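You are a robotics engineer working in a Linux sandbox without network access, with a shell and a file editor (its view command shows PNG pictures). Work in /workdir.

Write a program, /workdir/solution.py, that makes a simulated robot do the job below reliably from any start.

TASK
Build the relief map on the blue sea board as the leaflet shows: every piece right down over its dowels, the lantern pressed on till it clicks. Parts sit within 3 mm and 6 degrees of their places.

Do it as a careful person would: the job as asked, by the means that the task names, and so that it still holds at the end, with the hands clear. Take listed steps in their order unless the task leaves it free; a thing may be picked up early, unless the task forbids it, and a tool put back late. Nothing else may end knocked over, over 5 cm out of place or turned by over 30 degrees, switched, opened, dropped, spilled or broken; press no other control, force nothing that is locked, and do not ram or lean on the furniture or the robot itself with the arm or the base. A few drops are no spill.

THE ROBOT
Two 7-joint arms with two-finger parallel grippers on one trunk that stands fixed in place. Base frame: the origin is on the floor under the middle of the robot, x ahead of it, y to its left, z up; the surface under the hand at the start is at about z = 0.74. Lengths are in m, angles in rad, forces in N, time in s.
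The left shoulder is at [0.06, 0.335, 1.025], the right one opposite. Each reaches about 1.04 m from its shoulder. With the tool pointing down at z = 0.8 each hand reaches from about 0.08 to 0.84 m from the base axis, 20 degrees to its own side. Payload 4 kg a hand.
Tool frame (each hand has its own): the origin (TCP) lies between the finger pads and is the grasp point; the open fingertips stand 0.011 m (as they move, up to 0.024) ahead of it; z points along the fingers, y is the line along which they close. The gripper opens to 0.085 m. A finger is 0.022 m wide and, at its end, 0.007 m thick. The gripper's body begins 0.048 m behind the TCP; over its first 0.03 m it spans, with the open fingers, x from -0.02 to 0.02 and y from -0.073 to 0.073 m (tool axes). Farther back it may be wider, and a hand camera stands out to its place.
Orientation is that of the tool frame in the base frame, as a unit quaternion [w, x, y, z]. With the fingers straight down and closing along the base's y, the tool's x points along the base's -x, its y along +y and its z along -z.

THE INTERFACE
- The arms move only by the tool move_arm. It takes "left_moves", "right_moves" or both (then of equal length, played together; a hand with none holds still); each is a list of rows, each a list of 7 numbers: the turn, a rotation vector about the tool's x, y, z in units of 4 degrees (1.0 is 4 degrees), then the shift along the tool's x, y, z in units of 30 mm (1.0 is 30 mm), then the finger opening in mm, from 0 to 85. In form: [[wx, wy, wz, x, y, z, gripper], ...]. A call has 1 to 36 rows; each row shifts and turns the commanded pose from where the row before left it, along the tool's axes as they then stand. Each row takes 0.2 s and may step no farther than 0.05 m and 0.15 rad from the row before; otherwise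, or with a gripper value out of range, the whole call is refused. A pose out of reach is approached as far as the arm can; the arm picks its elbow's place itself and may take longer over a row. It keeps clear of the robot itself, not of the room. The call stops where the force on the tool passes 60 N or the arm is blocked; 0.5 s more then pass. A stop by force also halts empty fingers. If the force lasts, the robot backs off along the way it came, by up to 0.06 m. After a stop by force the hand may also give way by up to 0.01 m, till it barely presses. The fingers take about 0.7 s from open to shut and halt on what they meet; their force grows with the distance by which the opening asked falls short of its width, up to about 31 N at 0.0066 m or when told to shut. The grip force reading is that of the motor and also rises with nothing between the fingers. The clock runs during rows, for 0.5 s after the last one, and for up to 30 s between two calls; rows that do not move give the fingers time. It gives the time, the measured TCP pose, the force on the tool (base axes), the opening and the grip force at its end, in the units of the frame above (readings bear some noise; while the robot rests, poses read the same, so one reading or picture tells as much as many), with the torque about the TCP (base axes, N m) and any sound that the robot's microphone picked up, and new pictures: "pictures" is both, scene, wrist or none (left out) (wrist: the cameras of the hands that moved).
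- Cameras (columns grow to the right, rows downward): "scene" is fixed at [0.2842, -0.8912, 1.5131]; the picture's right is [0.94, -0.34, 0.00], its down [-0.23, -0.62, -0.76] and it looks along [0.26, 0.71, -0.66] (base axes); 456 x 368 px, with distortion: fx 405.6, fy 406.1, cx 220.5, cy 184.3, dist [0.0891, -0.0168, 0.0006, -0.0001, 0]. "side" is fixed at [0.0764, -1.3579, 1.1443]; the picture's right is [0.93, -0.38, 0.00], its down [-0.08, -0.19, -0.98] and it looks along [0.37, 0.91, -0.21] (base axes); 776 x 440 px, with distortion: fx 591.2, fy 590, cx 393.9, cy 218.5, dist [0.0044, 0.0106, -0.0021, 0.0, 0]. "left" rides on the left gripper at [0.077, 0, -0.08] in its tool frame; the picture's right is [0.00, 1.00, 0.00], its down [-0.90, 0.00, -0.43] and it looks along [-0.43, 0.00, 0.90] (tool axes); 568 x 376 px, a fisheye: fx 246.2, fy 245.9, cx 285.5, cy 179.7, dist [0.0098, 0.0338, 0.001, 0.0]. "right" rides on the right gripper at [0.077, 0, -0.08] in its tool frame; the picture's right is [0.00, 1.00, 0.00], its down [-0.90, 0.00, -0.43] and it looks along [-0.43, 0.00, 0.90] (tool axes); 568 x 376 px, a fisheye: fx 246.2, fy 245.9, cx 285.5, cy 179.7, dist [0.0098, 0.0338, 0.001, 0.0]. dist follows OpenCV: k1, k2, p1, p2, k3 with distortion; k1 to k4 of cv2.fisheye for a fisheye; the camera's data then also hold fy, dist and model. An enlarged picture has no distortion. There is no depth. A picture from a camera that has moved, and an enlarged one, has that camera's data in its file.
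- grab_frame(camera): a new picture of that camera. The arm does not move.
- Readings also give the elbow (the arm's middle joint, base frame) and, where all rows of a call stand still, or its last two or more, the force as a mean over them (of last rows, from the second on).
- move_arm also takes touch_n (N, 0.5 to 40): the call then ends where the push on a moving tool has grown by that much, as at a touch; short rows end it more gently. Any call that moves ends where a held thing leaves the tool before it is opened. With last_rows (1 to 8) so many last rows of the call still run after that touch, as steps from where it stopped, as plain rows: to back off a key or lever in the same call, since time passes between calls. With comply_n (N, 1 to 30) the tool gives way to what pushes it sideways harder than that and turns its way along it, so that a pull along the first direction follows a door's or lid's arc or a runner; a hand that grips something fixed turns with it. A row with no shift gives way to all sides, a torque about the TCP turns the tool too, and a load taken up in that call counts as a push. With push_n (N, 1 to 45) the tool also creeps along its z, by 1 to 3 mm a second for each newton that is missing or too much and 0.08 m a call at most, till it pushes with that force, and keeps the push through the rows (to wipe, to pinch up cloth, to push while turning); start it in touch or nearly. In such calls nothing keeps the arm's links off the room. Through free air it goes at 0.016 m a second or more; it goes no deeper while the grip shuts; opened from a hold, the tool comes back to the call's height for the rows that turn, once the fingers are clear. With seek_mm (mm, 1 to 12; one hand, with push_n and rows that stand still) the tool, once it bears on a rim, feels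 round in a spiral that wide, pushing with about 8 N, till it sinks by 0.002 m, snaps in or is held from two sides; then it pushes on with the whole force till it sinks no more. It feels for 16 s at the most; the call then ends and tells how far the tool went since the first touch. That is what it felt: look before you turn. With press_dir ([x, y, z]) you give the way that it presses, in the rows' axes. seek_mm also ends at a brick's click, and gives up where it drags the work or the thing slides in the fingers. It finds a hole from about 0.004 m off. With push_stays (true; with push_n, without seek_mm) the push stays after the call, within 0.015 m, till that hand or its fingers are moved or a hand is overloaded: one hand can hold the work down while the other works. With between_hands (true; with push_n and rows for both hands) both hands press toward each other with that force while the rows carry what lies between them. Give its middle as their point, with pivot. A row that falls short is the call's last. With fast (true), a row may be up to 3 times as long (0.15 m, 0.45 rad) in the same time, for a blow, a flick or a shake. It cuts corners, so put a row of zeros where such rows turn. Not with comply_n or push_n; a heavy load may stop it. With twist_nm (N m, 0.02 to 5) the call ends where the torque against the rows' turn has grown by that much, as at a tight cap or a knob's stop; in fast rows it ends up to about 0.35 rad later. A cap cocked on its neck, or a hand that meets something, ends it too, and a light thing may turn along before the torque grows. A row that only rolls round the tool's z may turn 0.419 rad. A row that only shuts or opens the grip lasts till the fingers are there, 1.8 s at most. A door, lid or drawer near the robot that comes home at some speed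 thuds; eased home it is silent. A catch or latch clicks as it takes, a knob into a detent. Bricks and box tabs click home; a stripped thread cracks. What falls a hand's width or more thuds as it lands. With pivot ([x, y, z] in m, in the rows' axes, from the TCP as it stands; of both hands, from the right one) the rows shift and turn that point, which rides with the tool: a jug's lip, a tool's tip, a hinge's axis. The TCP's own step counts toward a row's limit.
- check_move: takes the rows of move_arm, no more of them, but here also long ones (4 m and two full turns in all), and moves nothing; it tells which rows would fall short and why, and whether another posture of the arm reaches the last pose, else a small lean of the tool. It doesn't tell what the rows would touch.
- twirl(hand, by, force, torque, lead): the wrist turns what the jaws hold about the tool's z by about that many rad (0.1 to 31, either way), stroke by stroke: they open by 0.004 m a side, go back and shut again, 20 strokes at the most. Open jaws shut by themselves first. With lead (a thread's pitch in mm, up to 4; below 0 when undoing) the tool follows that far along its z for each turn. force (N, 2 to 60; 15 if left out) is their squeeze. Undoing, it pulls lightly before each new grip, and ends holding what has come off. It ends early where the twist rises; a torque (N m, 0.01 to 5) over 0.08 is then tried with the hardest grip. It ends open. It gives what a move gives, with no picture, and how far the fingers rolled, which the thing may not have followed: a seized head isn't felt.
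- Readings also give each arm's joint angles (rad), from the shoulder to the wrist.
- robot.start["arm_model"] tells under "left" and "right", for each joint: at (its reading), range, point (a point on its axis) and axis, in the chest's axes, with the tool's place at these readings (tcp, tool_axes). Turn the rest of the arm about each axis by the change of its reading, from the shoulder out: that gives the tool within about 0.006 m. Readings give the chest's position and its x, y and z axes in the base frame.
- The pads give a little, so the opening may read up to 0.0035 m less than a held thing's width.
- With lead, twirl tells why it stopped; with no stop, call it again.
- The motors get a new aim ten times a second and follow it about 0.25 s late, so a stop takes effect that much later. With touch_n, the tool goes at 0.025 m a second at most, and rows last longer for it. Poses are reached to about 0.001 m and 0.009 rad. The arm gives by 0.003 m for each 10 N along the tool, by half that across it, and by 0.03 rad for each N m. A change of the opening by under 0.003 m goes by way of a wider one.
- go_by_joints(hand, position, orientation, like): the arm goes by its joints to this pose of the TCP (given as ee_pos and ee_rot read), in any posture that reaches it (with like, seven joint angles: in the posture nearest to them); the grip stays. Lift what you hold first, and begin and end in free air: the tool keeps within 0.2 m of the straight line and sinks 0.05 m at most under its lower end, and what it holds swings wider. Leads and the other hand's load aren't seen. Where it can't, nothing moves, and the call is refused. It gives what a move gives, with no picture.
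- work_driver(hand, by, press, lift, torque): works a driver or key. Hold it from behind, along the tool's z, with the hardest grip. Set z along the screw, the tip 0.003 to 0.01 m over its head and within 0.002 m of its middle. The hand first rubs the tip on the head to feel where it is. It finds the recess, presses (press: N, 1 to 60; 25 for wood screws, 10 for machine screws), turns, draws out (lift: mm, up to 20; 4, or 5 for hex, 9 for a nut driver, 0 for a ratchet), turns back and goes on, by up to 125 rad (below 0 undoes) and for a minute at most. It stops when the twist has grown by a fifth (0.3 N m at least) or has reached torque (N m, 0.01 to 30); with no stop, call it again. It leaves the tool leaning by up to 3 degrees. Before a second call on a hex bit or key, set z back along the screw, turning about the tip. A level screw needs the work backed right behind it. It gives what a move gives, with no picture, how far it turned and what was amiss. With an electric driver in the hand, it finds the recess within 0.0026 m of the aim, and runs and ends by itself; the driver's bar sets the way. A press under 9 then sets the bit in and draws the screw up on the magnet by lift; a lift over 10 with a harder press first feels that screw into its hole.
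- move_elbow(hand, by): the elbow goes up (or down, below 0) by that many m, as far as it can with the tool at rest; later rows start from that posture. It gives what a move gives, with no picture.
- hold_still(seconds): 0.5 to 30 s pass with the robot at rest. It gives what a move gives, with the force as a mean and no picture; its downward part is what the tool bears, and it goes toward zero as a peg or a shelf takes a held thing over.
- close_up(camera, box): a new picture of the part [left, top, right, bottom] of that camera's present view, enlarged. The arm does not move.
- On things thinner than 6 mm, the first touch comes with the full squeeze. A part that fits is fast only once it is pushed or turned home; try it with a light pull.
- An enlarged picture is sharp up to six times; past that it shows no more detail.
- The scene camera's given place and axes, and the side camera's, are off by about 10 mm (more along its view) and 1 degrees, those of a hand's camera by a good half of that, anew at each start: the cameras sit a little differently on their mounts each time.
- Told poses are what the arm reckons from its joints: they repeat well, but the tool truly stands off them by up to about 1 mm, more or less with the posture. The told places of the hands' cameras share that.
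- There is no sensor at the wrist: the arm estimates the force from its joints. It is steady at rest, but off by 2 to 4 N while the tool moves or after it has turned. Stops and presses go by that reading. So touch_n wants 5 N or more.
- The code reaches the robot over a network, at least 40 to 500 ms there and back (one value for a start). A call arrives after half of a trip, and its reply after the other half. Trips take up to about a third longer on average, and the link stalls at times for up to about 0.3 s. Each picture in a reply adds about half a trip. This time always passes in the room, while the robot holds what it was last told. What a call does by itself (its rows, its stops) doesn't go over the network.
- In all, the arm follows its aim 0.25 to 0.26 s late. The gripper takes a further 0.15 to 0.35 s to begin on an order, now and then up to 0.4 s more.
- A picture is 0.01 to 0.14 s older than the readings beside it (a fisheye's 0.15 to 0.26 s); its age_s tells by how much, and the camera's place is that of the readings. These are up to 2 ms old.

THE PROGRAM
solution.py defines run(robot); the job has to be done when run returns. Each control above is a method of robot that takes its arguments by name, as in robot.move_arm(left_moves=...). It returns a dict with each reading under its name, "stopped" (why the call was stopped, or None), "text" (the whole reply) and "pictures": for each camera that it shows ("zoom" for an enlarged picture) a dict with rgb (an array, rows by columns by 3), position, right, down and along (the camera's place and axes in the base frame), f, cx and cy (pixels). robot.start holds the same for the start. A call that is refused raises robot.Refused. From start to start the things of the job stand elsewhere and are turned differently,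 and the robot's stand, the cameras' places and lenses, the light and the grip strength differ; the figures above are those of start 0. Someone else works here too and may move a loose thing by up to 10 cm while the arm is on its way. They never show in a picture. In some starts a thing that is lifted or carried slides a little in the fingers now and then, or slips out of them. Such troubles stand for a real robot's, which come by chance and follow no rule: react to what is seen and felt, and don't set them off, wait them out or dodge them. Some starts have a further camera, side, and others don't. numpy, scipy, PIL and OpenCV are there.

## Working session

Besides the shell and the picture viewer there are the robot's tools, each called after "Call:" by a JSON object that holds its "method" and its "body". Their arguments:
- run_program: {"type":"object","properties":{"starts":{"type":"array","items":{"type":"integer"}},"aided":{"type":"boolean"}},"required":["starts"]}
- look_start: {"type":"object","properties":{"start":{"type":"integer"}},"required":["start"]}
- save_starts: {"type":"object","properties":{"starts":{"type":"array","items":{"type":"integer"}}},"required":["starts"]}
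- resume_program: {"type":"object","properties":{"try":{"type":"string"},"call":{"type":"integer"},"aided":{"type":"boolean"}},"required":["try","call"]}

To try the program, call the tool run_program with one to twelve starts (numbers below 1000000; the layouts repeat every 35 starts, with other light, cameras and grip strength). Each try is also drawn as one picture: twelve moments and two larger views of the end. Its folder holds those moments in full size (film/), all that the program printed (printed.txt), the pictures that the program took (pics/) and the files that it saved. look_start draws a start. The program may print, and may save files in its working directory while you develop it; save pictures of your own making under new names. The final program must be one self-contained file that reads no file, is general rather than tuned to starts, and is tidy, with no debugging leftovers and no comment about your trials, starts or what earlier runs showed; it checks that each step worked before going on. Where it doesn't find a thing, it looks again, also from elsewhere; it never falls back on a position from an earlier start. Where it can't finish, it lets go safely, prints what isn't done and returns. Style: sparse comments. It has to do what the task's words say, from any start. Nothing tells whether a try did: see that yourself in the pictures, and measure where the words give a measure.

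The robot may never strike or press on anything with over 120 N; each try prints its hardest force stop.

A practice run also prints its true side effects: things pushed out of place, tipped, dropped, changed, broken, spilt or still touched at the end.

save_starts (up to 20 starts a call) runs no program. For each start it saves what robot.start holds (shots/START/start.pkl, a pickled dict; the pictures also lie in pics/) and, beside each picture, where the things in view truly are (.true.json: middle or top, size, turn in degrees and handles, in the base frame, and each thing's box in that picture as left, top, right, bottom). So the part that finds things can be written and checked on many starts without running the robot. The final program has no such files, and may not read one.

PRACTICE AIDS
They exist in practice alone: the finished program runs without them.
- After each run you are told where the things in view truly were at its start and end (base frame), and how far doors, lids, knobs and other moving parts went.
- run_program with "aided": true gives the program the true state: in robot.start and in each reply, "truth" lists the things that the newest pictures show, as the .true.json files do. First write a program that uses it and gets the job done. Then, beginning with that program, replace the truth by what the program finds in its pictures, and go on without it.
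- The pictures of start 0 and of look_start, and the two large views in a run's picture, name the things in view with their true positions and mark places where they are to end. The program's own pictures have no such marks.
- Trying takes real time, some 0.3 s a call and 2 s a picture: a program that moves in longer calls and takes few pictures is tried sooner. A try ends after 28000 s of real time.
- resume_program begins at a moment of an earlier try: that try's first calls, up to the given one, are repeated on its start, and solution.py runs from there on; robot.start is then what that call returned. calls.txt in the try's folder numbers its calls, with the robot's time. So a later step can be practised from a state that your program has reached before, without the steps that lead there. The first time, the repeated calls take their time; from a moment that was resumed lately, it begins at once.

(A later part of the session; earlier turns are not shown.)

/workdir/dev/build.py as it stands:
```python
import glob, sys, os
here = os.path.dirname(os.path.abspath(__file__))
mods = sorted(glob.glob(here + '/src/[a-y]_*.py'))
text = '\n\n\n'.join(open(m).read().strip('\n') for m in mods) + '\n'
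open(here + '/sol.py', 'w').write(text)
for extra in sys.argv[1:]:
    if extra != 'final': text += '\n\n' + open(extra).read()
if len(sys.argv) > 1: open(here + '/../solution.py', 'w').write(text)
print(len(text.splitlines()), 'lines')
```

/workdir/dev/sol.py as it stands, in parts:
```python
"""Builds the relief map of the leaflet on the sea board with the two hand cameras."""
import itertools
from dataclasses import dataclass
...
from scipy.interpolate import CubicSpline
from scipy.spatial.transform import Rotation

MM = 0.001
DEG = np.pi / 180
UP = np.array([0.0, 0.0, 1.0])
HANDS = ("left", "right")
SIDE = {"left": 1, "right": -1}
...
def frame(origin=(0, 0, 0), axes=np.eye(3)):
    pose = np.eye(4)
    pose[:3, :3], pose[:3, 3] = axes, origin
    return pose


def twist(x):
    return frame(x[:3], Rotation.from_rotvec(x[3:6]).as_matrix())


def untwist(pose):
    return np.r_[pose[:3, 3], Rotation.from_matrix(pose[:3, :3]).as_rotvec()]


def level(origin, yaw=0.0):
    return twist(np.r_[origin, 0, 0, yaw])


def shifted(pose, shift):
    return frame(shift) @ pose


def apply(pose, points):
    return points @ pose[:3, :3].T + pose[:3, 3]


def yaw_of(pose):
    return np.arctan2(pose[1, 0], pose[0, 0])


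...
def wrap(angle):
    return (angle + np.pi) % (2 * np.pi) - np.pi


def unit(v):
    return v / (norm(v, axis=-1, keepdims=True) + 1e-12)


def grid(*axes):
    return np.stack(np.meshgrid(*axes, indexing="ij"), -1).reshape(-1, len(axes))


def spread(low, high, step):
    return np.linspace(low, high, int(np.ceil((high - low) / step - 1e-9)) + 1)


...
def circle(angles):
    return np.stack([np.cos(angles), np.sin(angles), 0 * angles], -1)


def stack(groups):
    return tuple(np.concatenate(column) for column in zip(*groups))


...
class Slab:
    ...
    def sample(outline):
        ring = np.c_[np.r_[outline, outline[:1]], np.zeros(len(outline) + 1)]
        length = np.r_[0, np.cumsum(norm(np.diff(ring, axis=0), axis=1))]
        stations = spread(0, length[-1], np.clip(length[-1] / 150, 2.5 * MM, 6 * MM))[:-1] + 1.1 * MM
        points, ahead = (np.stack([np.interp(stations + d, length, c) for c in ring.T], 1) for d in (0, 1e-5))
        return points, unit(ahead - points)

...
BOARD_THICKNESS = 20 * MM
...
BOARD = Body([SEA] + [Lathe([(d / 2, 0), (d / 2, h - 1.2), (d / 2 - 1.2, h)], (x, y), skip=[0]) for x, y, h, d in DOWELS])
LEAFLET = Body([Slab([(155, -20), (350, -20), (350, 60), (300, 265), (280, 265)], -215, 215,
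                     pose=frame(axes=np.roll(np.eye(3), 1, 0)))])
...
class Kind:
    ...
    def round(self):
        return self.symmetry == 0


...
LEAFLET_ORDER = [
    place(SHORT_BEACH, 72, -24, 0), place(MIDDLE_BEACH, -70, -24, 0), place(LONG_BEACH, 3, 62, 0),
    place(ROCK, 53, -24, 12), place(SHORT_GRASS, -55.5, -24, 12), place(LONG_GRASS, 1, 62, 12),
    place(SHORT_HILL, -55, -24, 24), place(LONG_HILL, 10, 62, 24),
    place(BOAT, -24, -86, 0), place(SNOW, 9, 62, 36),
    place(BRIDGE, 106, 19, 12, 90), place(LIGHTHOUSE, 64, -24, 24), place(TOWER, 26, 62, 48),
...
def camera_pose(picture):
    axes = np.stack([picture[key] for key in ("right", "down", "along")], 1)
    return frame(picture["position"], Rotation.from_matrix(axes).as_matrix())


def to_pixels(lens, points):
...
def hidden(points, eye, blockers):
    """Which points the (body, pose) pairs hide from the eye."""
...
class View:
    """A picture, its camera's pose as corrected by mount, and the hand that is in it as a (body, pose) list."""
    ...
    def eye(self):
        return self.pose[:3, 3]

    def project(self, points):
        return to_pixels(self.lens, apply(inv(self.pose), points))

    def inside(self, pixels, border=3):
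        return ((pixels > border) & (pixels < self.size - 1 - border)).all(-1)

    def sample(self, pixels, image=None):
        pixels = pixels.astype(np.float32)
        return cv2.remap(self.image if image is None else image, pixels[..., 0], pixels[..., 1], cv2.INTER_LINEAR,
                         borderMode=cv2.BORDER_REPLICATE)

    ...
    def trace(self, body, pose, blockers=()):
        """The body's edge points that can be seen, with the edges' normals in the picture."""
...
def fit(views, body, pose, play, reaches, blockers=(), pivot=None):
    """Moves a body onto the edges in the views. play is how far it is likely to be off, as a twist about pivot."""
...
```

View /workdir/v/a.png

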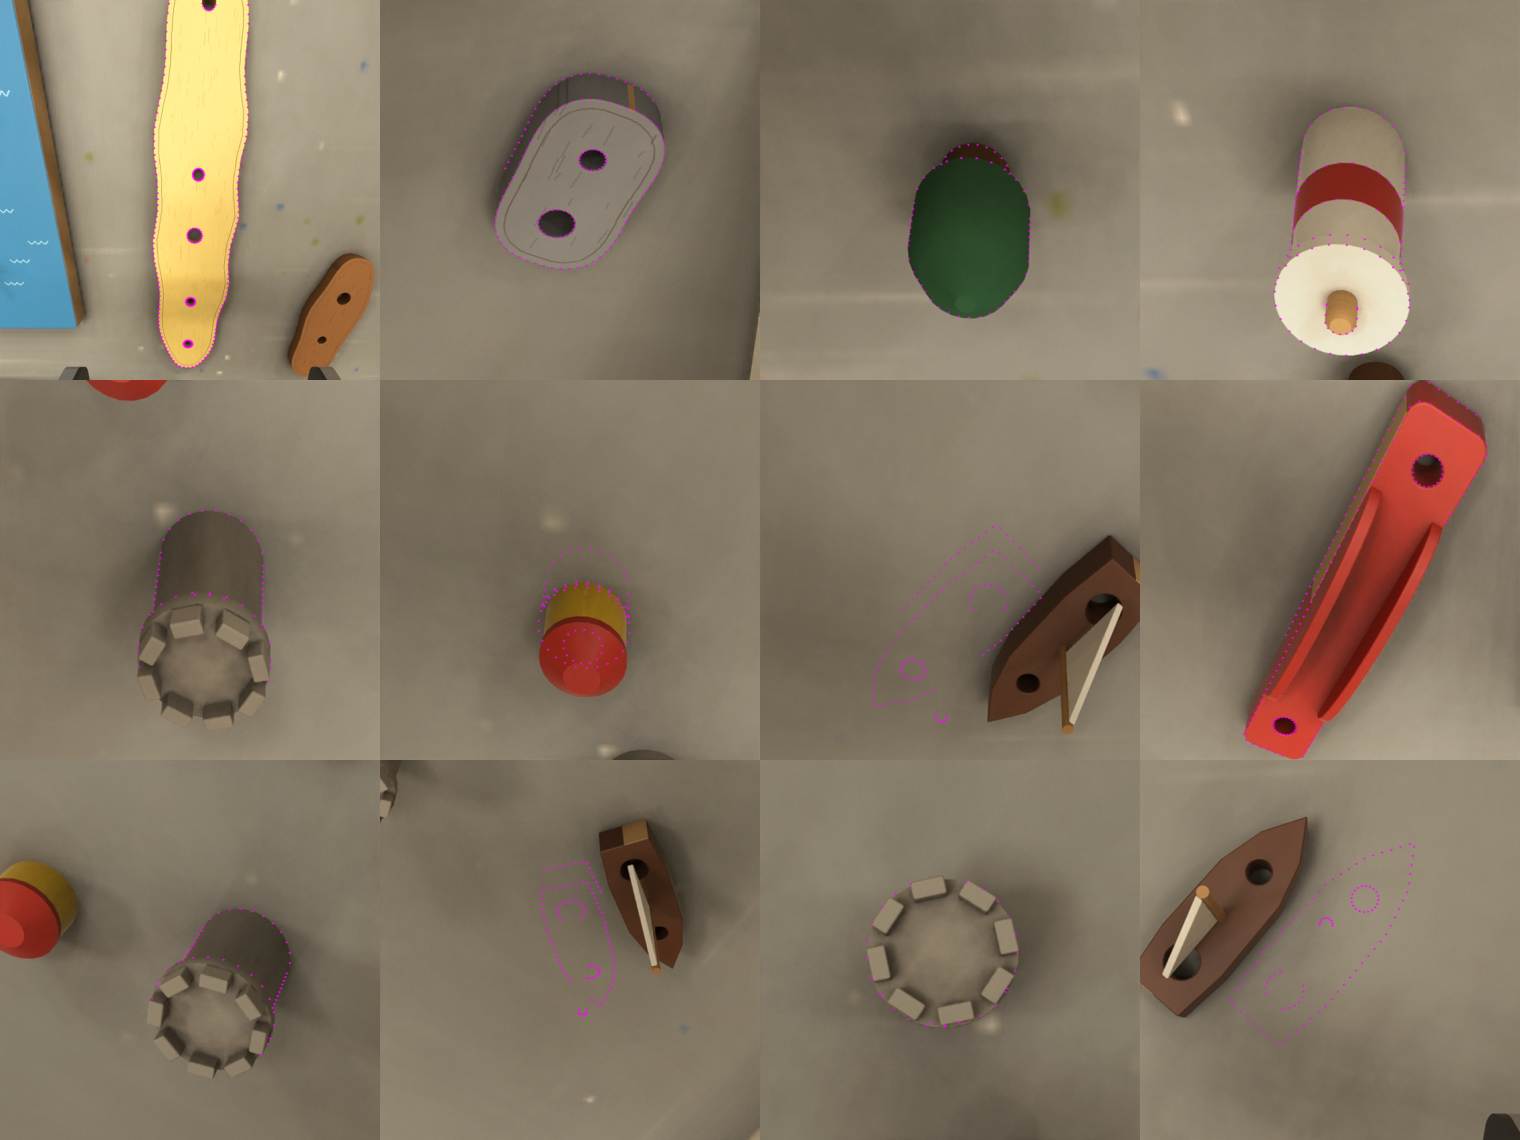

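```bash
cd /workdir/dev/src; cat > e_arm.py <<'EOF'
# ---------------------------------------------------------------- arms

UPPER_ARM, FOREARM, HAND_LENGTH = 0.4208, 0.3143, 0.3095
WIDE_OPEN = 85 * MM
HOUSING = np.array([  # boxes in the tool frame, mirrored in y: knuckles, base, plug, camera, module, wrist
    [[-20, 0, -95], [20, 73, -50]], [[-40, 0, -150], [40, 42, -66]], [[-62, 0, -118], [-30, 20, -75]],
    [[30, 0, -120], [100, 18, -70]], [[25, 0, -170], [90, 48, -130]], [[-47, 0, -360], [47, 47, -150]]]) * MM


def hand_axes(yaw, lean):
    """Fingers down with the camera toward -x, leant so that the wrist goes toward +x, then turned by yaw."""
    return Rotation.from_euler("yz", [lean, yaw]).as_matrix() @ np.diag([-1.0, 1, -1])


def fingertip(opening):
    """How far the fingertips stand ahead of the tool's origin."""
    return np.sqrt(0.0575 ** 2 - (opening / 2 - 0.0055) ** 2) - 0.033


def finger_boxes(opening):
    boxes = np.array([[[-11, 0, -38], [11, 8, 0]], [[-13, 0, -60], [13, 15, -19]], [[-13, 0, -60], [13, 23, -33]],
                      [[-20, -6, -75], [20, 31, -44]]]) * MM
    return boxes + [0, opening / 2, fingertip(opening)]


def lowest(boxes, pose):
    """The height of the lowest corner of each box and its mirror image."""
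    up = pose[2, :3] * [1, -np.sign(pose[2, 1]), 1]
    return pose[2, 3] + (boxes * up).min(1).sum(1)


def gap(boxes, pose, points):
    """The least distance, up to 50 mm, from the points to the boxes or their mirror images."""
    local = (points - pose[:3, 3]) @ pose[:3, :3]
    local[:, 1] = abs(local[:, 1])
    local = local[((local > boxes[:, 0].min(0) - 0.05) & (local < boxes[:, 1].max(0) + 0.05)).all(1), None]
    beyond = np.maximum(np.maximum(boxes[:, 0] - local, local - boxes[:, 1]), 0)
    return np.sqrt((beyond ** 2).sum(2).min(initial=0.05 ** 2))


def wrist_of(pose):
    return pose[:3, 3] - HAND_LENGTH * pose[:3, 2]


class Arm:
    """One arm. Rows add to the pose last asked for, which is kept as aim."""

    def __init__(self, robot, name):
        self.robot, self.name, self.side = robot, name, SIDE[name]
        self.reply = start = robot.start
        joints = np.array(start["arm_model"][name]["point"])
        self.shoulder = np.array(start["chest position"]) + joints[1] @ np.array(start["chest axes"])
        self.aim, self.opening = self.pose, WIDE_OPEN
        self.lens = start["pictures"][name]
        self.camera = inv(self.pose) @ camera_pose(self.lens)
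        self.mount = np.eye(4)

    def reading(self, key):
        return np.array(self.reply[f"{self.name}_{key}"])

    @property
    def pose(self):
        return frame(self.reading("ee_pos"), Rotation.from_quat(np.roll(self.reading("ee_rot"), -1)).as_matrix())

    @property
    def width(self):
        return float(self.reading("grip_width"))

    def wind(self, pose):
        """How far the hand is turned from the way that the arm points, and that way."""
        way = np.arctan2(*(wrist_of(pose) - self.shoulder)[1::-1])
        yaw = np.arctan2(-pose[0, 1], pose[1, 1])
        return (self.side * (yaw - way) + 0.35) % (2 * np.pi) - 0.35, way

    def slack(self, pose):
        """Roughly how far the pose lies within the arm's reach; below zero it doesn't."""
        wrist = wrist_of(pose)
        span = norm(wrist - self.shoulder)
        if not 0.3 < span < 0.724:
            return min(span - 0.3, 0.724 - span)
        out = (wrist - self.shoulder) / span
        ahead = (UPPER_ARM ** 2 - FOREARM ** 2 + span ** 2) / (2 * span)
        forearm = (span - ahead) * out - np.sqrt(UPPER_ARM ** 2 - ahead ** 2) * unit(UP - out[2] * out)
        bend = np.arccos(np.clip(forearm @ pose[:3, 2] / FOREARM, -1, 1))
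        wind = self.wind(pose)[0]
        return min(span - 0.3, 0.724 - span, wrist[0] - 0.24, 0.2 * (bend - 0.33), 0.2 * (1.97 - bend),
                   0.15 * (wind + 0.05), 0.15 * (5.55 - wind))

    def between(self, first, last, step=0.04):
        """Poses up to the last one, a row apart. The wrist keeps to a straight line and within its turning range."""
        yaws = [way + self.side * wind for wind, way in (self.wind(first), self.wind(last))]
        tilts = [level((0, 0, 0), -yaw)[:3, :3] @ pose[:3, :3] for yaw, pose in zip(yaws, (first, last))]
        tip = Rotation.from_matrix(tilts[1] @ tilts[0].T).as_rotvec()
        turn = abs(yaws[1] - yaws[0]) + norm(tip)
        swing = HAND_LENGTH * (norm(tip) + abs(yaws[1] - yaws[0]) * max(norm(t[:2, 2]) for t in tilts))
        count = int(np.ceil(max((norm(wrist_of(last) - wrist_of(first)) + swing) / step, turn / 0.14, 1e-6)))
        poses = []
        for s in np.arange(1, count + 1) / count:
            axes = level((0, 0, 0), yaws[0] + s * (yaws[1] - yaws[0]))[:3, :3] @ twist(np.r_[0, 0, 0, s * tip])[:3, :3] @ tilts[0]
            origin = (1 - s) * wrist_of(first) + s * wrist_of(last) + HAND_LENGTH * axes[:, 2]
            poses.append(frame([*origin[:2], (1 - s) * first[2, 3] + s * last[2, 3]], axes))
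        return poses

    def rows(self, poses):
        steps = [untwist(inv(a) @ b) for a, b in zip([self.aim] + poses, poses)]
        return [[float(v) for v in (*s[3:] / (4 * DEG), *s[:3] / (30 * MM), self.opening / MM)] for s in steps]

    def play(self, poses, **options):
        """Runs one row to each pose. Tells why it stopped, or None."""
        for first in range(0, len(poses), 36):
            chunk = poses[first:first + 36]
            self.reply = self.robot.move_arm(**{f"{self.name}_moves": self.rows(chunk)}, **options)
            self.aim = chunk[-1]
            if self.reply["stopped"] or norm(self.pose[:3, 3] - self.aim[:3, 3]) > 4 * MM:
                self.aim = self.pose
                return self.reply["stopped"] or "fell short"
        return None

    def go(self, *stations, step=0.04, rest=1, **options):
        """Moves through the stations, with a pause at each so that no corner is cut."""
        poses = []
        for station in stations:
            poses += self.between(poses[-1] if poses else self.aim, station, step) + [station]
        return self.play(poses[:-1] + poses[-1:] * rest, **options)

    def grip(self, opening):
        self.opening = float(np.clip(opening, 0, WIDE_OPEN))
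        return self.play([self.aim] * 3)

    def can(self, stations):
        """Whether the robot itself finds a way through the stations in reach."""
        poses = []
        for station in stations:
            way = self.between(poses[-1] if poses else self.aim, station)
            poses += way[4:-1:5] + way[-1:]
        try:
            return "fall short" not in self.robot.check_move(**{f"{self.name}_moves": self.rows(poses[:36])})["text"]
        except self.robot.Refused:
            return True

    def look(self, points=None):
        """A new picture: the whole fisheye view, or an enlarged part of it that holds the points."""
        if points is None:
            picture = self.robot.grab_frame(camera=self.name)["pictures"][self.name]
        else:
            size = np.array(self.lens["rgb"].shape[1::-1]) - 1
            pixels = to_pixels(self.lens, apply(inv(self.pose @ self.camera @ self.mount), points))
            low, high = np.maximum(pixels.min(0), [110, 0]), np.minimum(pixels.max(0), size - [110, 0])
            half = np.clip((high - low).max() / 2 + 8, 55, 150)
            middle = np.clip((low + high) / 2, half, size - half)
            box_ = [int(v) for v in (*(middle - half), *(middle + half))]
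            picture = self.robot.close_up(camera=self.name, box=box_)["pictures"]["zoom"]
        tool = camera_pose(picture) @ inv(self.camera)
        view = View(picture, self.mount, [(Hand(self.width), tool)])
        view.tool = tool
        return view


class Hand:
    """The gripper as something that blocks the view."""
    middle, radius = np.array([0, 0, -0.04]), 0.11

    def __init__(self, opening):
        self.boxes = np.r_[finger_boxes(opening), [[[-0.04, 0, -0.15], [0.04, 0.042, -0.064]]]] + [[[-2 * MM], [2 * MM]]]

    def contains(self, points):
        q = np.stack([points[..., 0], abs(points[..., 1]), points[..., 2]], -1)[..., None, :]
        return ((q > self.boxes[:, 0]) & (q < self.boxes[:, 1])).all(-1).any(-1)
EOF
cat > f_plan.py <<'EOF'
# ---------------------------------------------------------------- planning

LEANS = np.array([-30, -15, 0, 10, 20, 30, 40, 50, 60]) * DEG
TIP_HEIGHT = 2.5 * MM  # of the fingertips over what a part stands on
TABLE_NEAR, TABLE_FAR, TABLE_HALF_WIDTH = 0.25, 0.39, 0.61  # the last two count from the board's middle


@dataclass(eq=False)
class Part:
    kind: Kind
    pose: np.ndarray
    placed: bool = False

    @property
    def middle(self):
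        return apply(self.pose, self.kind.body.middle)


class Bench:
    """Where the board and the parts were last seen."""

    def __init__(self, board):
        self.board, self.leaflet, self.parts = board, board, []
        self.table = board[2, 3] - BOARD_THICKNESS
        x, y = board[:2, 3]
        self.bounds = np.array([[TABLE_NEAR, y - TABLE_HALF_WIDTH], [x + TABLE_FAR, y + TABLE_HALF_WIDTH]])
        wall = grid([x + TABLE_FAR + 0.02], spread(-0.9, 0.9, 0.025), self.table + spread(0, 0.5, 0.025))
        beyond = grid(spread(0.2, 1.1, 0.025), y + np.array([-0.75, -0.7, 0.7, 0.75]), self.table + spread(0, 0.08, 0.02))
        self.room = np.r_[wall, beyond, apply(board, LEAFLET.skin[::3])]

    def things(self, but=None):
        return [(BOARD, self.board), (LEAFLET, self.leaflet)] + [(p.kind.body, p.pose) for p in self.parts if p is not but]

    def points(self, but=None):
        return np.concatenate([self.room] + [apply(pose, body.skin) for body, pose in self.things(but) if body is not LEAFLET])

    def on_table(self, points, margin=0.0):
        return ((points[..., :2] > self.bounds[0] + margin) & (points[..., :2] < self.bounds[1] - margin)).all(-1)


@dataclass
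class Grasp:
    turn: float
    lean: float
    tool: np.ndarray  # in the part's frame
    width: float
    rough: bool  # askew or lengthwise: good only for bringing the part nearer


@functools.lru_cache(None)
def grasps(kind):
    """Every way to hold a part of this kind."""
    if kind.round:
        turns = [(turn, False) for turn in np.arange(24) * np.pi / 12]
    else:
        turns = [(kind.skew + flip + off * DEG, off != 0) for flip in (0, np.pi) for off in (0, -20, 20, -32, 32, -45, 45, 90)]
    result = []
    for (turn, rough), lean in itertools.product(turns, LEANS):
        axes = hand_axes(turn, lean)
        rise = TIP_HEIGHT + kind.depth * MM * np.cos(lean) + 11 * MM * abs(np.sin(lean))
        pad = np.array([kind.grip[0] * MM, 0, max(kind.grip[1] * MM, rise)])
        skin = (kind.body.skin - pad) @ axes
        across = skin[(abs(skin[:, 0]) < 12 * MM) & (skin[:, 2] < kind.depth * MM), 1]
        width = 2 * kind.body.high[0] if kind.round else np.ptp(across)
        if width < WIDE_OPEN - 6 * MM:
            centre = 0 if kind.round else (across.max() + across.min()) / 2
            origin = pad + axes @ [0, centre, kind.depth * MM - fingertip(width)]
            result.append(Grasp(turn, lean, frame(origin, axes), width, rough))
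    return result


@dataclass
class Stance:
    """A grasp at one pose of the part, with the opening that there is room for."""
    arm: Arm
    grasp: Grasp
    pose: np.ndarray
    opening: float
    cost: float

    @property
    def tool(self):
        return self.pose @ self.grasp.tool


def room_for(tool, opening, points):
    """How near the hand comes to anything but the surface under its fingertips."""
    fingers = finger_boxes(opening)
    tips = lowest(fingers[:1], tool)[0]
    if lowest(HOUSING, tool).min() < tips + 8 * MM:
        return 0.0
    points = points[points[:, 2] > tips - 1.5 * MM]
    return min(gap(fingers, tool, points), gap(HOUSING, tool, points) - 3 * MM)


def stance(arm, grasp, pose, points, rise, margins):
    """Rates a grasp at a pose from which the hand must be able to go straight up by rise."""
    tool = pose @ grasp.tool
    if abs(tool[2, 1]) > 0.35 or tool[2, 2] > -0.45:
        return None
    slack = min(arm.slack(tool), arm.slack(shifted(tool, rise * UP)))
    if slack < 0:
        return None
    near = points[norm(points - wrist_of(tool) / 2 - tool[:3, 3] / 2, axis=1) < 0.25]
    best = None
    for extra, penalty in margins:
        opening = min(grasp.width + extra, WIDE_OPEN)
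        room = room_for(tool, opening, near)
        cost = penalty + 3 * max(0, 1 - room / (10 * MM)) ** 2 + 1.5 * max(0, 1 - slack / 0.04) ** 2
        if room > 1.5 * MM and (best is None or cost < best.cost):
            best = Stance(arm, grasp, pose, opening, cost)
        if room > 8 * MM:
            break
    return best


def stances(arms, kind, pose, points, rise=0.03, taking=True, rough=False, only=lambda arm, grasp: True):
    margins = [(18 * MM, 0), (12 * MM, 0.3), (7 * MM, 1.2)] if taking else [(12 * MM, 0), (7 * MM, 0.3)]
    found = [stance(arm, grasp, pose, points, rise, margins) for arm in arms for grasp in grasps(kind)
             if (rough or not grasp.rough) and only(arm, grasp)]
    return [s for s in found if s]


def pairings(kind, picks, puts):
    """(cost, pick, put) for the stances that have the arm and the hold in common, best first."""
    found = []
    for pick, put in itertools.product(picks, puts):
        a, b = pick.grasp, put.grasp
        if pick.arm is put.arm and a.lean == b.lean and (kind.round or abs(wrap((a.turn - b.turn) * kind.symmetry)) < 0.01):
            winding = abs(pick.arm.wind(pick.tool)[0] - pick.arm.wind(put.tool)[0]) if kind.round else 0
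            style = ((a.lean - 17 * DEG) / (30 * DEG)) ** 2 + 0.1 * winding
            askew = 3 + 5 * abs(np.sin(2 * (a.turn - kind.skew))) if a.rough else 0
            found.append((pick.cost + put.cost + style + askew, pick, put))
    return sorted(found, key=lambda plan: plan[0])


def free_poses(bench, part):
    """Upright poses on the table with room around them: for each turn, the nearest to a few handy spots."""
    cell, kind = 5 * MM, part.kind
    free = np.ones(np.ceil(np.diff(bench.bounds, axis=0)[0] / cell).astype(int) + 1, np.uint8)
    points = bench.points(part)
    free[tuple(((points[bench.on_table(points), :2] - bench.bounds[0]) / cell).round().astype(int).T)] = 0
    free[[0, -1]] = free[:, [0, -1]] = 0
    distance = cv2.distanceTransform(free, cv2.DIST_L2, 5) * cell
    spots = grid(*(spread(a + 0.05, b - 0.05, 0.015) for a, b in bench.bounds.T), [bench.table])
    handy = np.array([(0.38, 0), (0.5, 0.36), (0.5, -0.32), part.pose[:2, 3]])
    for yaw in np.arange(1 if kind.round else 12 // kind.symmetry) * np.pi / 6:
        outline = apply(level((0, 0, 0), yaw), kind.body.skin[::3])
        cells = ((spots[:, None, :2] + outline[:, :2] - bench.bounds[0]) / cell).round().astype(int)
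        room = distance[tuple(np.clip(cells, 0, np.array(free.shape) - 1).T)].min(0)
        for spot in handy:
            price = norm(spots[:, :2] - spot, axis=1) + 4 * np.maximum(0.055 - room, 0) + 9 * (room < 0.018)
            if price.min() < 1:
                yield level(spots[price.argmin()], yaw)


def plans(bench, arms, part, goal, rise):
    """(cost, pick, put) for bringing the part to the goal, or else to a spot from which it can be brought there."""
    kind, points = part.kind, bench.points(part)
    puts = stances(arms, kind, goal, points, rise, taking=False) if goal is not None else []
    picks = stances(arms, kind, part.pose, points, rough=True)
    found = pairings(kind, [s for s in picks if not s.grasp.rough], puts)
    if picks and not (found and found[0][0] < 4.5):
        holds = [{(s.arm, s.grasp.lean) for s in group} for group in (picks, puts)]
        for pose in free_poses(bench, part):
            there = stances(arms, kind, pose, points, rough=any(s.grasp.rough for s in picks),
                            only=lambda arm, grasp: (arm, grasp.lean) in holds[0] | holds[1])
            first = pairings(kind, picks, there)
            second = pairings(kind, [s for s in there if not s.grasp.rough], puts) if goal is not None else [(0,)]
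            if first and second:
                cost, pick, put = first[0]
                found.append((cost + second[0][0] + 3 + norm(pose[:3, 3] - part.pose[:3, 3]), pick, put))
    return sorted(found, key=lambda plan: plan[0])


def drawn_in(arm, pose):
    """The pose, moved toward the shoulder as far as it takes to come within reach."""
    out = wrist_of(pose) - arm.shoulder
    excess = norm(out[:2]) - np.sqrt(max(0.712 ** 2 - out[2] ** 2, 0.1))
    return shifted(pose, -max(excess, 0) * unit(out * [1, 1, 0]))


def route(arm, start, goal, points, load=None):
    """The stations of a low, clear way from start to goal. load is a held part's (body, pose in the tool frame)."""
    hand = np.r_[finger_boxes(max(arm.width, arm.opening if load is None else 0)), HOUSING]

    def room(pose):
        near = points[norm(points - pose[:3, 3] + 0.12 * pose[:3, 2], axis=1) < 0.3]
        if load is None:
            return gap(hand, pose, near)
        return min(gap(hand, pose, near), gap(np.array([[load[0].low, load[0].high]]), pose @ load[1], near))

    def clear(a, b):
        need = min(15 * MM, 0.8 * room(a), 0.8 * room(b)) if a[2, 3] != b[2, 3] else 15 * MM
        return all(room(p) >= need and arm.slack(p) > -0.008 for p in arm.between(a, b, 0.025))

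    low, top = sorted((start[2, 3], goal[2, 3]))
    for height in np.r_[top, spread(low, low + 0.3, 0.03)]:
        if height < top:
            continue
        ends = [drawn_in(arm, shifted(pose, (height - pose[2, 3]) * UP)) if height > pose[2, 3] else pose for pose in (start, goal)]
        ends[0][2, 3] = ends[1][2, 3] = height
        half = arm.between(*ends)
        half = half[len(half) // 2]
        for back in (0, 0.08, 0.16):
            stations = [start, ends[0]] + [shifted(half, (-back, 0, 0))] * (back > 0) + [ends[1], goal]
            stations = [b for a, b in zip([None] + stations, stations) if a is None or not np.allclose(a, b)]
            if all(clear(a, b) for a, b in zip(stations, stations[1:])):
                return stations[1:] or [goal]
    return None
EOF
sed -i 's/^import itertools/import functools\nimport itertools/' a_head.py
cd ..; python build.py; cat > t2.py <<'EOF'
from sol import *
import pickle, json, time, glob, sys
class R: pass
def truth(i):
    T={}
    for f in glob.glob('../shots/%d/pics/*.true.json'%i):
        for t in json.load(open(f))['things']: T[(t['name'],tuple(t['centre']))]=t
    return list(T.values())
K={k.name:k for k,_ in LEAFLET_ORDER}
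def kind_of(name): return [k for n,k in K.items() if n in name][0]
def board_guess(S):
    v=View(S['pictures']['left']); best=None
    for c in ('scene',):
        v=View(S['pictures'][c]); P=grid(spread(.3,1,.004),spread(-.6,.6,.004),[.76]); uv=v.project(P).reshape(176,301,2); im=v.sample(uv); 
        m=(im[...,2]>1.25*im[...,0]+8).astype(np.uint8); m=cv2.morphologyEx(m,cv2.MORPH_CLOSE,np.ones((5,5)))
        n,l,st,c=cv2.connectedComponentsWithStats(m); k=1+st[1:,4].argmax(); q=P[(l==k).ravel()]
        return level([q[:,0].min()+.112,q[:,1].min()+.155,.76],-np.pi/2)
if __name__=='__main__':
  for i in range(int(sys.argv[1]),int(sys.argv[2])):
    r=R(); r.start=S=pickle.load(open('../shots/%d/start.pkl'%i,'rb')); arms=[Arm(r,h) for h in HANDS]
    b=Bench(board_guess(S))
    for t in truth(i): b.parts.append(Part(kind_of(t['name']),level([*t['centre'][:2],.74],t['yaw']*DEG)))
    out=[];t0=time.time()
    for kind,pl in LEAFLET_ORDER:
        c=[p for p in b.parts if p.kind is kind and not p.placed]; goal=b.board@pl
        if not c: b.parts.append(Part(kind,goal,True)); continue
        p=c[0]; P=plans(b,arms,p,goal,max(.02,.062-pl[2,3]) if not kind.round else .02)
        if not P: out.append('**%s NONE(%s)'%(kind.name,len(stances(arms,kind,p.pose,b.points(p),rough=True))))
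        else:
            cost,pick,put=P[0]; st=put.pose is not goal
            if st or cost>3: out.append('%s:%s%s%.0f'%(''.join(w[0] for w in kind.name.split()) if ' ' in kind.name else kind.name[:3],'S' if st else '','R%d/'%round(wrap(2*(pick.grasp.turn-kind.skew))/2/DEG) if pick.grasp.rough else '',cost))
        p.pose,p.placed=goal,True
    print(i,b.board[:2,3].round(2),len(truth(i)),' '.join(out),'%.0fs'%(time.time()-t0),flush=True)
EOF
(python t2.py 0 18 > /tmp/a.txt &  python t2.py 18 35 > /tmp/b.txt; wait); cat /tmp/a.txt /tmp/b.txt
```

```text
844 lines
0 [ 0.62 -0.05] 16 **rock NONE(0) lg:S3 6s
1 [0.62 0.18] 16 bri:SR45/13 4s
2 [0.69 0.02] 16 lg:S4 lh:S5 5s
3 [0.65 0.05] 16 lh:S4 5s
4 [0.6  0.04] 16 **short beach NONE(0) 3s
5 [0.79 0.13] 16 sb:S4 **middle beach NONE(24) **long beach NONE(54) roc:S5 sg:S3 **long grass NONE(24) **short hill NONE(79) **long hill NONE(57) **snow NONE(109) 20s
6 [0.61 0.15] 16 **short hill NONE(0) **bridge NONE(0) 4s
7 [ 0.62 -0.03] 16  3s
8 [0.63 0.13] 16 lh:SR20/11 5s
9 [0.62 0.01] 16 roc:SR-45/13 lh:S5 tre:S5 9s
10 [0.62 0.21] 16 **long beach NONE(0) **long grass NONE(0) 3s
11 [0.66 0.24] 16 **long beach NONE(0) sg:S3 **long grass NONE(0) sh:S8 **snow NONE(0) **tree NONE(0) 7s
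12 [0.62 0.08] 16 roc:SR-90/7 5s
13 [ 0.66 -0.02] 16 roc:SR-90/7 lh:S4 7s
14 [ 0.65 -0.02] 16 sg:SR-45/12 sno:S3 8s
15 [0.76 0.05] 16 **long beach NONE(0) sg:S3 **long grass NONE(50) **long hill NONE(12) **snow NONE(113) tre:S5 11s
16 [0.62 0.12] 16 lh:SR-32/12 5s
17 [0.65 0.04] 16 sno:S4 tre:S4 6s
18 [0.62 0.19] 16 sh:S5 lh:SR32/11 bri:SR-45/13 9s
19 [0.66 0.15] 16 **long beach NONE(0) **rock NONE(0) lh:SR45/12 4s
20 [0.6  0.07] 16 lh:S4 5s
21 [0.61 0.07] 16 bri:4 3s
22 [0.67 0.15] 16 **long beach NONE(0) tre:4 2s
23 [0.59 0.07] 16 lg:SR-20/11 6s
24 [0.67 0.12] 16 sb:S4 sno:S4 bri:SR-32/12 9s
25 [0.6  0.19] 16  3s
26 [ 0.7  -0.05] 16 lg:SR20/12 lh:S3 sno:S3 bri:3 8s
27 [0.63 0.02] 16 roc:S4 lh:S4 8s
28 [0.61 0.07] 16 roc:SR-45/12 6s
29 [ 0.63 -0.03] 16 sh:4 lh:S3 5s
30 [ 0.63 -0.01] 16 sno:S4 6s
31 [0.64 0.09] 16 sh:S4 lh:SR-20/9 7s
32 [0.64 0.06] 16 **long beach NONE(0) **long hill NONE(0) sno:S3 6s
33 [0.66 0.18] 16 **long beach NONE(0) lh:SR-20/11 4s
34 [0.6  0.14] 16  3s
```

```bash
cd /workdir/dev/src; cat > g_find.py <<'EOF'
# ---------------------------------------------------------------- finding things

def plan_view(view, bounds, height, cell, blockers=()):
    """The picture laid onto a level plane: the cells' places, their colours, and which of them can be seen."""
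    shape = np.ceil(np.diff(bounds, axis=0)[0] / cell / 8).astype(int)
    coarse = grid(*(low + (np.arange(n) * 8 + 3.5) * cell for low, n in zip(bounds[0], shape)), [height])
    sight = unit(coarse - view.eye)
    seen = view.inside(view.project(coarse)) & (sight[:, 2] < -0.45) & (sight @ view.pose[:3, 2] > 0.42)
    seen[seen] = ~hidden(coarse[seen], view.eye, [*view.hand, *blockers])
    places = grid(*(low + np.arange(n * 8) * cell for low, n in zip(bounds[0], shape)), [height]).reshape(*shape * 8, 3)
    pixels = view.project(places)
    return places, view.sample(pixels), seen.reshape(shape).repeat(8, 0).repeat(8, 1) & view.inside(pixels)


def blobs(mask, close=1):
    mask = cv2.morphologyEx(mask.astype(np.uint8), cv2.MORPH_OPEN, np.ones((2, 2), np.uint8))
    mask = cv2.morphologyEx(mask, cv2.MORPH_CLOSE, cv2.getStructuringElement(cv2.MORPH_ELLIPSE, (close, close)))
    count, labels, stats, _ = cv2.connectedComponentsWithStats(mask)
    return [np.nonzero(labels == k) for k in np.argsort(-stats[1:, 4])[:40] + 1 if stats[k, 4] >= 8]


def extent(points):
    """Middle, length, width and heading of the least rectangle round the points."""
    middle, size, angle = cv2.minAreaRect((points[:, :2] / MM).astype(np.float32))
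    return np.r_[np.array(middle) * MM, points[0, 2]], max(size) * MM, min(size) * MM, (angle + 90 * (size[1] > size[0])) * DEG


def sight_board(view, height, blockers=lambda pose: ()):
    """The middle of the largest patch of blue, and the board's match if that patch is the whole board."""
    places, colours, seen = plan_view(view, np.array([[0.2, -0.7], [1.05, 0.7]]), height, 3 * MM)
    blue = np.log((colours[..., 2] + 4) / (colours[..., 0] + 4))
    found = blobs(seen & (blue > min(np.percentile(blue[seen], 30), 0) + 0.65), 3) if seen.any() else []
    if not found or len(found[0][0]) < 500:
        return None, None
    middle, _, _, heading = extent(places[found[0]])
    poses = [level(middle, heading + turn) for turn in (0, np.pi)]
    best = max((fit([view], BOARD, pose, [0.02] * 3 + [0.03, 0.03, 0.1], np.array([16, 8, 5, 3, 2, 1]) * MM, blockers(pose))
                for pose in poses), key=lambda match: match.share)
    return middle, best if best.share > 0.7 and best.count > 150 else None


def calibrate(sightings):
    """The board's pose and each camera's true seat, from (arm, told camera pose, board in the camera frame)."""
    arms = list(dict.fromkeys(arm for arm, _, _ in sightings))
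    first = sightings[0][1] @ sightings[0][2]

    def unpack(x):
        return level(first[:3, 3] + x[:3], yaw_of(first) + x[3]), dict(zip(arms, map(twist, x[4:].reshape(-1, 6))))

    def misses(x):
        board, mounts = unpack(x)
        views = [untwist(inv(board) @ told @ mounts[arm] @ seen) for arm, told, seen in sightings]
        return np.r_[(np.array(views) / np.repeat([0.4 * MM, 0.002], 3)).ravel(), x[4:] / np.tile(np.repeat([0.006, 0.012], 3), len(arms))]

    result = least_squares(misses, np.zeros(4 + 6 * len(arms)), loss="soft_l1", f_scale=2, x_scale=1e-3)
    return (*unpack(result.x), np.sqrt(np.mean(result.fun ** 2)))


def relief(view, blur):
    """For eight directions, how clearly an edge runs across each within blur pixels."""
    smooth = cv2.GaussianBlur(view.image, (0, 0), 0.7)
    dx, dy = (cv2.Sobel(smooth, -1, *order, scale=0.4) for order in ((1, 0), (0, 1)))
    xx, xy, yy = (dx * dx).sum(2), (dx * dy).sum(2), (dy * dy).sum(2)
    slopes = np.sqrt(np.abs([c * c * xx + 2 * c * s * xy + s * s * yy for c, s, _ in circle(np.arange(8) * np.pi / 8).astype(np.float32)]))
    maps = np.maximum(slopes - np.roll(slopes, 4, 0) - 0.5 * view.grain, 0)
    maps = maps / (maps + 2.5 * view.grain)
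    return np.stack([cv2.GaussianBlur(cv2.dilate(m, np.ones((2 * blur + 1,) * 2)), (0, 0), blur) for m in maps])


def scan(view, maps, body, poses, radius, blockers=()):
    """Each pose shifted level to where its edges suit the picture best, as (score, pose), best first."""
    shifts = grid(*[spread(-radius, radius, max(1.5 * MM, radius / 16))] * 2, [0])
    found = []
    for pose in poses:
        points, normals = view.trace(body, pose, blockers)
        if len(points) > 15:
            moves = view.project(points.mean(0) + shifts) - view.project(points.mean(0))
            at = np.clip((view.project(points)[:, None] + moves).round().astype(int), 0, view.size - 1)
            direction = np.round(np.arctan2(normals[:, 1], normals[:, 0]) * 8 / np.pi).astype(int) % 8
            scores = maps[direction[:, None], at[..., 1], at[..., 0]].mean(0)
            found.append((scores.max(), shifted(pose, shifts[scores.argmax()])))
    return sorted(found, key=lambda entry: -entry[0])


def viewpoints(bench, arms, point, distance, slant=0.0, wind=None, lean=None):
    """(arm, tool pose) for looking at a point, best first; slant is the wanted angle off the plumb line."""
    found = []
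    for arm, yaw, tip, gaze in itertools.product(arms, np.arange(16) * np.pi / 8, LEANS[1:-1], np.array([0, 10, 20]) * DEG):
        axes = hand_axes(yaw, tip)
        tool = frame(point - axes @ (arm.camera[:3, 3] + distance * np.array([-np.sin(gaze), 0, np.cos(gaze)])), axes)
        if arm.slack(tool) > 0.012:
            turn = arm.wind(tool)[0] - (arm.wind(arm.aim)[0] if wind is None else wind)
            cost = 2 * abs(abs(tip - gaze) - slant) if lean is None else 2 * abs(tip - lean)
            cost += 2.5 * abs(gaze - 10 * DEG) + (0.12 if wind is None else 1) * abs(turn) + norm(tool[:3, 3] - arm.aim[:3, 3])
            found.append((cost, arm, tool))
    points, hand = bench.points(), np.r_[finger_boxes(WIDE_OPEN), HOUSING]
    for _, arm, tool in sorted(found, key=lambda entry: entry[0]):
        blocked = hidden(point[None], (tool @ arm.camera)[:3, 3], [(LEAFLET, bench.leaflet)])[0]
        if not blocked and gap(hand, tool, points) > 0.025:
            yield arm, tool
EOF
sed -i 's/^from scipy.spatial.transform/from scipy.optimize import least_squares\nfrom scipy.spatial.transform/' a_head.py
cd ..; python build.py; cat > t3.py <<'EOF'
from sol import *
import pickle
out={}
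for i in range(35):
    S=pickle.load(open('../shots/%d/start.pkl'%i,'rb')); row=[]; best=None
    class R: start=S
    for c in ('scene','left','right'):
        v=View(S['pictures'][c])
        if c!='scene': a=Arm(R,c); v.hand=[(Hand(.085),a.pose)]
        mid,m=sight_board(v,.76)
        row.append('%s %s %s'%(c[0],None if mid is None else mid[:2].round(2),None if m is None else '%.3f %.3f %.3f %.0f s%.2f n%d'%(*m.pose[:3,3],yaw_of(m.pose)/DEG,m.share,m.count)))
        if m and c!='scene' and (best is None or m.count*m.share>best.count*best.share): best=m
    out[i]=best.pose if best else None
    print(i,' | '.join(row))
pickle.dump(out,open('boards.pkl','wb'))
EOF
python t3.py
```

```text
947 lines
0 s [ 0.61 -0.06] 0.615 -0.052 0.749 -90 s0.81 n636 | l [ 0.62 -0.03] 0.614 -0.031 0.757 -90 s0.98 n605 | r [ 0.62 -0.03] 0.621 -0.029 0.756 -90 s0.92 n634
1 s [0.55 0.12] None | l [0.62 0.17] 0.618 0.171 0.759 -89 s0.90 n613 | r [0.61 0.17] 0.612 0.170 0.753 -90 s0.90 n635
2 s [0.69 0.02] 0.678 0.034 0.781 -89 s0.96 n636 | l [0.67 0.02] 0.668 0.014 0.756 -90 s0.89 n633 | r [0.67 0.03] 0.664 0.019 0.767 -90 s0.92 n633
3 s [0.65 0.05] 0.635 0.023 0.775 -89 s0.77 n635 | l [0.67 0.02] 0.666 0.021 0.761 -90 s0.85 n580 | r [0.67 0.02] 0.665 0.020 0.759 -90 s0.90 n595
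4 s [0.6  0.05] 0.594 0.058 0.772 -91 s0.92 n626 | l [0.61 0.08] 0.614 0.073 0.751 -90 s0.96 n635 | r [0.62 0.06] 0.619 0.065 0.751 -90 s0.91 n634
5 s [0.73 0.03] None | l [0.67 0.11] 0.663 0.115 0.770 -90 s0.81 n617 | r [0.66 0.11] 0.660 0.112 0.758 -90 s0.92 n614
6 s [0.62 0.15] 0.617 0.134 0.783 -89 s0.94 n636 | l [0.61 0.17] 0.612 0.165 0.753 -90 s0.98 n635 | r [0.62 0.17] 0.615 0.171 0.754 -90 s0.89 n635
7 s [ 0.62 -0.03] 0.621 -0.038 0.754 -89 s0.93 n636 | l [ 0.63 -0.02] 0.620 -0.026 0.765 -90 s0.87 n635 | r [ 0.62 -0.02] 0.613 -0.035 0.772 -90 s0.91 n613
8 s [0.63 0.13] 0.622 0.124 0.757 -89 s0.96 n636 | l [0.62 0.13] 0.613 0.123 0.765 -90 s0.81 n635 | r [0.61 0.13] 0.606 0.126 0.762 -89 s0.92 n636
9 s [0.62 0.  ] 0.621 0.002 0.766 -91 s0.90 n636 | l [0.62 0.03] 0.621 0.024 0.758 -90 s0.96 n635 | r [0.62 0.02] 0.613 0.015 0.765 -90 s0.89 n635
10 s [0.62 0.21] 0.609 0.201 0.775 -89 s0.85 n636 | l [0.61 0.16] 0.608 0.163 0.763 -90 s0.89 n597 | r [0.62 0.17] 0.616 0.171 0.757 -90 s0.77 n633
11 s [0.66 0.14] None | l [0.62 0.02] 0.619 0.011 0.762 -90 s0.97 n635 | r [0.61 0.03] 0.609 0.025 0.761 -90 s0.90 n634
12 s [0.62 0.07] 0.619 0.073 0.752 -90 s0.77 n636 | l [0.61 0.07] 0.609 0.064 0.758 -90 s0.84 n609 | r [0.62 0.07] 0.615 0.068 0.759 -90 s0.95 n636
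13 s [ 0.66 -0.02] 0.653 -0.027 0.761 -90 s0.89 n621 | l [ 0.68 -0.03] 0.674 -0.031 0.767 -90 s0.85 n632 | r [ 0.67 -0.04] 0.670 -0.038 0.759 -90 s0.85 n633
14 s [ 0.65 -0.02] 0.650 -0.037 0.775 -89 s0.94 n632 | l [ 0.67 -0.03] 0.671 -0.032 0.761 -90 s0.91 n533 | r [ 0.68 -0.03] 0.672 -0.035 0.763 -90 s0.91 n631
15 s [ 0.77 -0.01] None | l [0.67 0.02] 0.667 0.014 0.756 -89 s0.97 n634 | r [0.65 0.02] 0.656 0.023 0.755 -89 s0.94 n630
16 s [0.62 0.12] 0.615 0.115 0.760 -90 s0.93 n633 | l [0.62 0.13] 0.621 0.126 0.757 -90 s0.94 n629 | r [0.62 0.11] 0.621 0.117 0.748 -90 s0.92 n636
17 s [0.63 0.03] None | l [0.62 0.02] 0.612 0.022 0.764 -91 s0.92 n634 | r [0.61 0.02] 0.612 0.021 0.759 -90 s0.97 n623
18 s [0.62 0.18] 0.621 0.164 0.749 -90 s0.94 n635 | l [0.62 0.17] 0.612 0.168 0.762 -90 s0.96 n635 | r [0.61 0.17] 0.606 0.168 0.763 -89 s0.97 n621
19 s [0.65 0.14] 0.652 0.139 0.762 -90 s0.95 n636 | l [0.66 0.12] 0.662 0.120 0.756 -90 s0.93 n635 | r [0.68 0.12] 0.666 0.115 0.768 -90 s0.88 n625
20 s [0.6  0.07] 0.595 0.060 0.766 -90 s0.95 n636 | l [0.62 0.07] 0.614 0.071 0.768 -90 s0.95 n568 | r [0.63 0.07] 0.625 0.073 0.759 -90 s0.84 n634
21 s [0.61 0.06] 0.608 0.060 0.760 -91 s0.89 n632 | l [0.62 0.08] 0.625 0.073 0.747 -90 s0.94 n550 | r [0.62 0.08] 0.612 0.064 0.770 -90 s0.91 n627
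22 s [0.67 0.15] 0.665 0.135 0.772 -91 s0.96 n635 | l [0.67 0.12] 0.663 0.122 0.764 -90 s0.83 n633 | r [0.68 0.12] 0.677 0.124 0.757 -90 s0.93 n635
23 s [0.59 0.07] 0.589 0.057 0.770 -90 s0.93 n629 | l [0.63 0.06] 0.621 0.066 0.773 -90 s0.96 n574 | r [0.62 0.06] 0.621 0.063 0.754 -90 s0.97 n635
24 s [0.67 0.12] 0.661 0.135 0.776 -90 s0.95 n636 | l [0.67 0.12] 0.668 0.120 0.760 -89 s0.94 n634 | r [0.67 0.11] 0.672 0.112 0.752 -91 s0.84 n634
25 s [0.6  0.18] 0.599 0.176 0.756 -90 s0.98 n636 | l [0.62 0.17] 0.615 0.165 0.758 -91 s0.94 n614 | r [0.61 0.16] 0.616 0.163 0.752 -90 s0.92 n636
26 s [ 0.69 -0.06] 0.688 -0.052 0.754 -91 s0.81 n636 | l [ 0.67 -0.03] 0.669 -0.033 0.751 -89 s0.92 n599 | r [ 0.68 -0.02] None
27 s [0.63 0.02] 0.628 0.016 0.762 -90 s0.95 n636 | l [0.62 0.02] 0.616 0.020 0.761 -90 s0.90 n634 | r [0.62 0.02] 0.618 0.025 0.754 -89 s0.93 n633
28 s [0.6  0.06] 0.599 0.075 0.750 -90 s0.84 n608 | l [0.63 0.07] 0.627 0.064 0.756 -90 s0.97 n602 | r [0.61 0.07] 0.612 0.067 0.756 -90 s0.75 n635
29 s [ 0.63 -0.03] 0.627 -0.027 0.765 -90 s0.95 n620 | l [ 0.62 -0.03] 0.615 -0.031 0.757 -90 s0.97 n606 | r [ 0.61 -0.01] 0.602 -0.033 0.778 -90 s0.95 n629
30 s [ 0.63 -0.02] 0.624 -0.026 0.766 -90 s0.91 n622 | l [ 0.62 -0.03] 0.619 -0.037 0.755 -90 s0.88 n635 | r [ 0.62 -0.03] 0.616 -0.034 0.763 -91 s0.97 n531
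31 s [0.64 0.08] 0.635 0.076 0.765 -90 s0.92 n632 | l [0.62 0.08] 0.623 0.076 0.759 -90 s0.93 n634 | r [0.62 0.08] 0.610 0.067 0.765 -89 s0.96 n635
32 s [0.64 0.06] 0.634 0.047 0.770 -90 s0.87 n636 | l [0.61 0.03] 0.609 0.024 0.760 -90 s0.92 n635 | r [0.62 0.02] 0.613 0.016 0.767 -90 s0.81 n632
33 s [0.66 0.18] 0.660 0.159 0.784 -90 s0.89 n633 | l [0.66 0.12] 0.669 0.118 0.752 -90 s0.92 n578 | r [0.67 0.11] 0.667 0.109 0.755 -90 s0.89 n619
34 s [0.6  0.13] 0.595 0.122 0.756 -91 s0.87 n636 | l [0.63 0.12] 0.617 0.124 0.770 -89 s0.97 n635 | r [0.61 0.12] 0.613 0.115 0.758 -90 s0.96 n601
```

```bash
cd /workdir/dev; python - <<'EOF'
import re
s=open('t2.py').read()
s=s.replace("b=Bench(board_guess(S))","B=pickle.load(open('boards.pkl','rb'))[i]; b=Bench(level([*B[:2,3],.76],-np.pi/2))")
s=s.replace("out.append('**%s NONE(%s)'%(kind.name,len(stances(arms,kind,p.pose,b.points(p),rough=True))))","out.append('**%s NONE(%s) d%.2f a%.0f'%(kind.name,len(stances(arms,kind,p.pose,b.points(p),rough=True)),*min((norm((p.pose[:3,3]-a.shoulder)[:2]),wrap(2*(yaw_of(p.pose)-np.arctan2(*(p.pose[:3,3]-a.shoulder)[1::-1])))/2/DEG) for a in arms)))")
open('t2.py','w').write(s)
EOF
(python t2.py 0 18 > /tmp/a.txt &  python t2.py 18 35 > /tmp/b.txt; wait); cat /tmp/a.txt /tmp/b.txt
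```

```text
0 [ 0.61 -0.03] 16 **rock NONE(0) d0.81 a-28 lg:S3 6s
1 [0.61 0.17] 16 bri:SR45/14 4s
2 [0.66 0.02] 16 lh:S5 4s
3 [0.67 0.02] 16 lh:S4 sno:S3 7s
4 [0.61 0.07] 16 **short beach NONE(0) d0.77 a-25 roc:S4 6s
5 [0.66 0.11] 16 roc:S3 lg:S4 **bridge NONE(0) d0.82 a-34 7s
6 [0.61 0.16] 16 sh:SR-20/13 7s
7 [ 0.61 -0.03] 16 tre:S4 3s
8 [0.61 0.13] 16 lh:SR20/11 bri:SR-20/12 7s
9 [0.62 0.02] 16 roc:SR-90/8 lh:S5 tre:S5 9s
10 [0.61 0.16] 16  3s
11 [0.62 0.01] 16  3s
12 [0.62 0.07] 16 roc:SR-90/7 5s
13 [ 0.67 -0.04] 16 roc:SR-90/7 lh:S4 7s
14 [ 0.67 -0.04] 16 sg:SR-45/12 lh:S3 sno:S3 11s
15 [0.67 0.01] 16 sg:S3 lh:SR-20/11 tre:S4 8s
16 [0.62 0.13] 16 lh:SR-32/12 5s
17 [0.61 0.02] 16 sno:S4 tre:S4 6s
18 [0.61 0.17] 16 sh:S5 lh:SR32/11 bri:SR-45/12 11s
19 [0.66 0.12] 16 **rock NONE(0) d0.88 a58 lh:SR45/12 5s
20 [0.61 0.07] 16 lh:S4 5s
21 [0.61 0.06] 16 bri:4 3s
22 [0.68 0.12] 16 tre:4 2s
23 [0.62 0.06] 16  3s
24 [0.67 0.12] 16 sb:S4 bri:SR-32/12 6s
25 [0.62 0.16] 16  3s
26 [ 0.67 -0.03] 16 lg:SR20/11 4s
27 [0.62 0.02] 16 lh:S4 5s
28 [0.63 0.06] 16 roc:SR-32/12 6s
29 [ 0.6  -0.03] 16 sh:4 3s
30 [ 0.62 -0.04] 16 sno:S4 7s
31 [0.61 0.07] 16 sh:S4 lh:SR-20/9 8s
32 [0.61 0.02] 16 lh:SR-45/12 5s
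33 [0.67 0.11] 16 lh:S5 4s
34 [0.62 0.12] 16  3s
```

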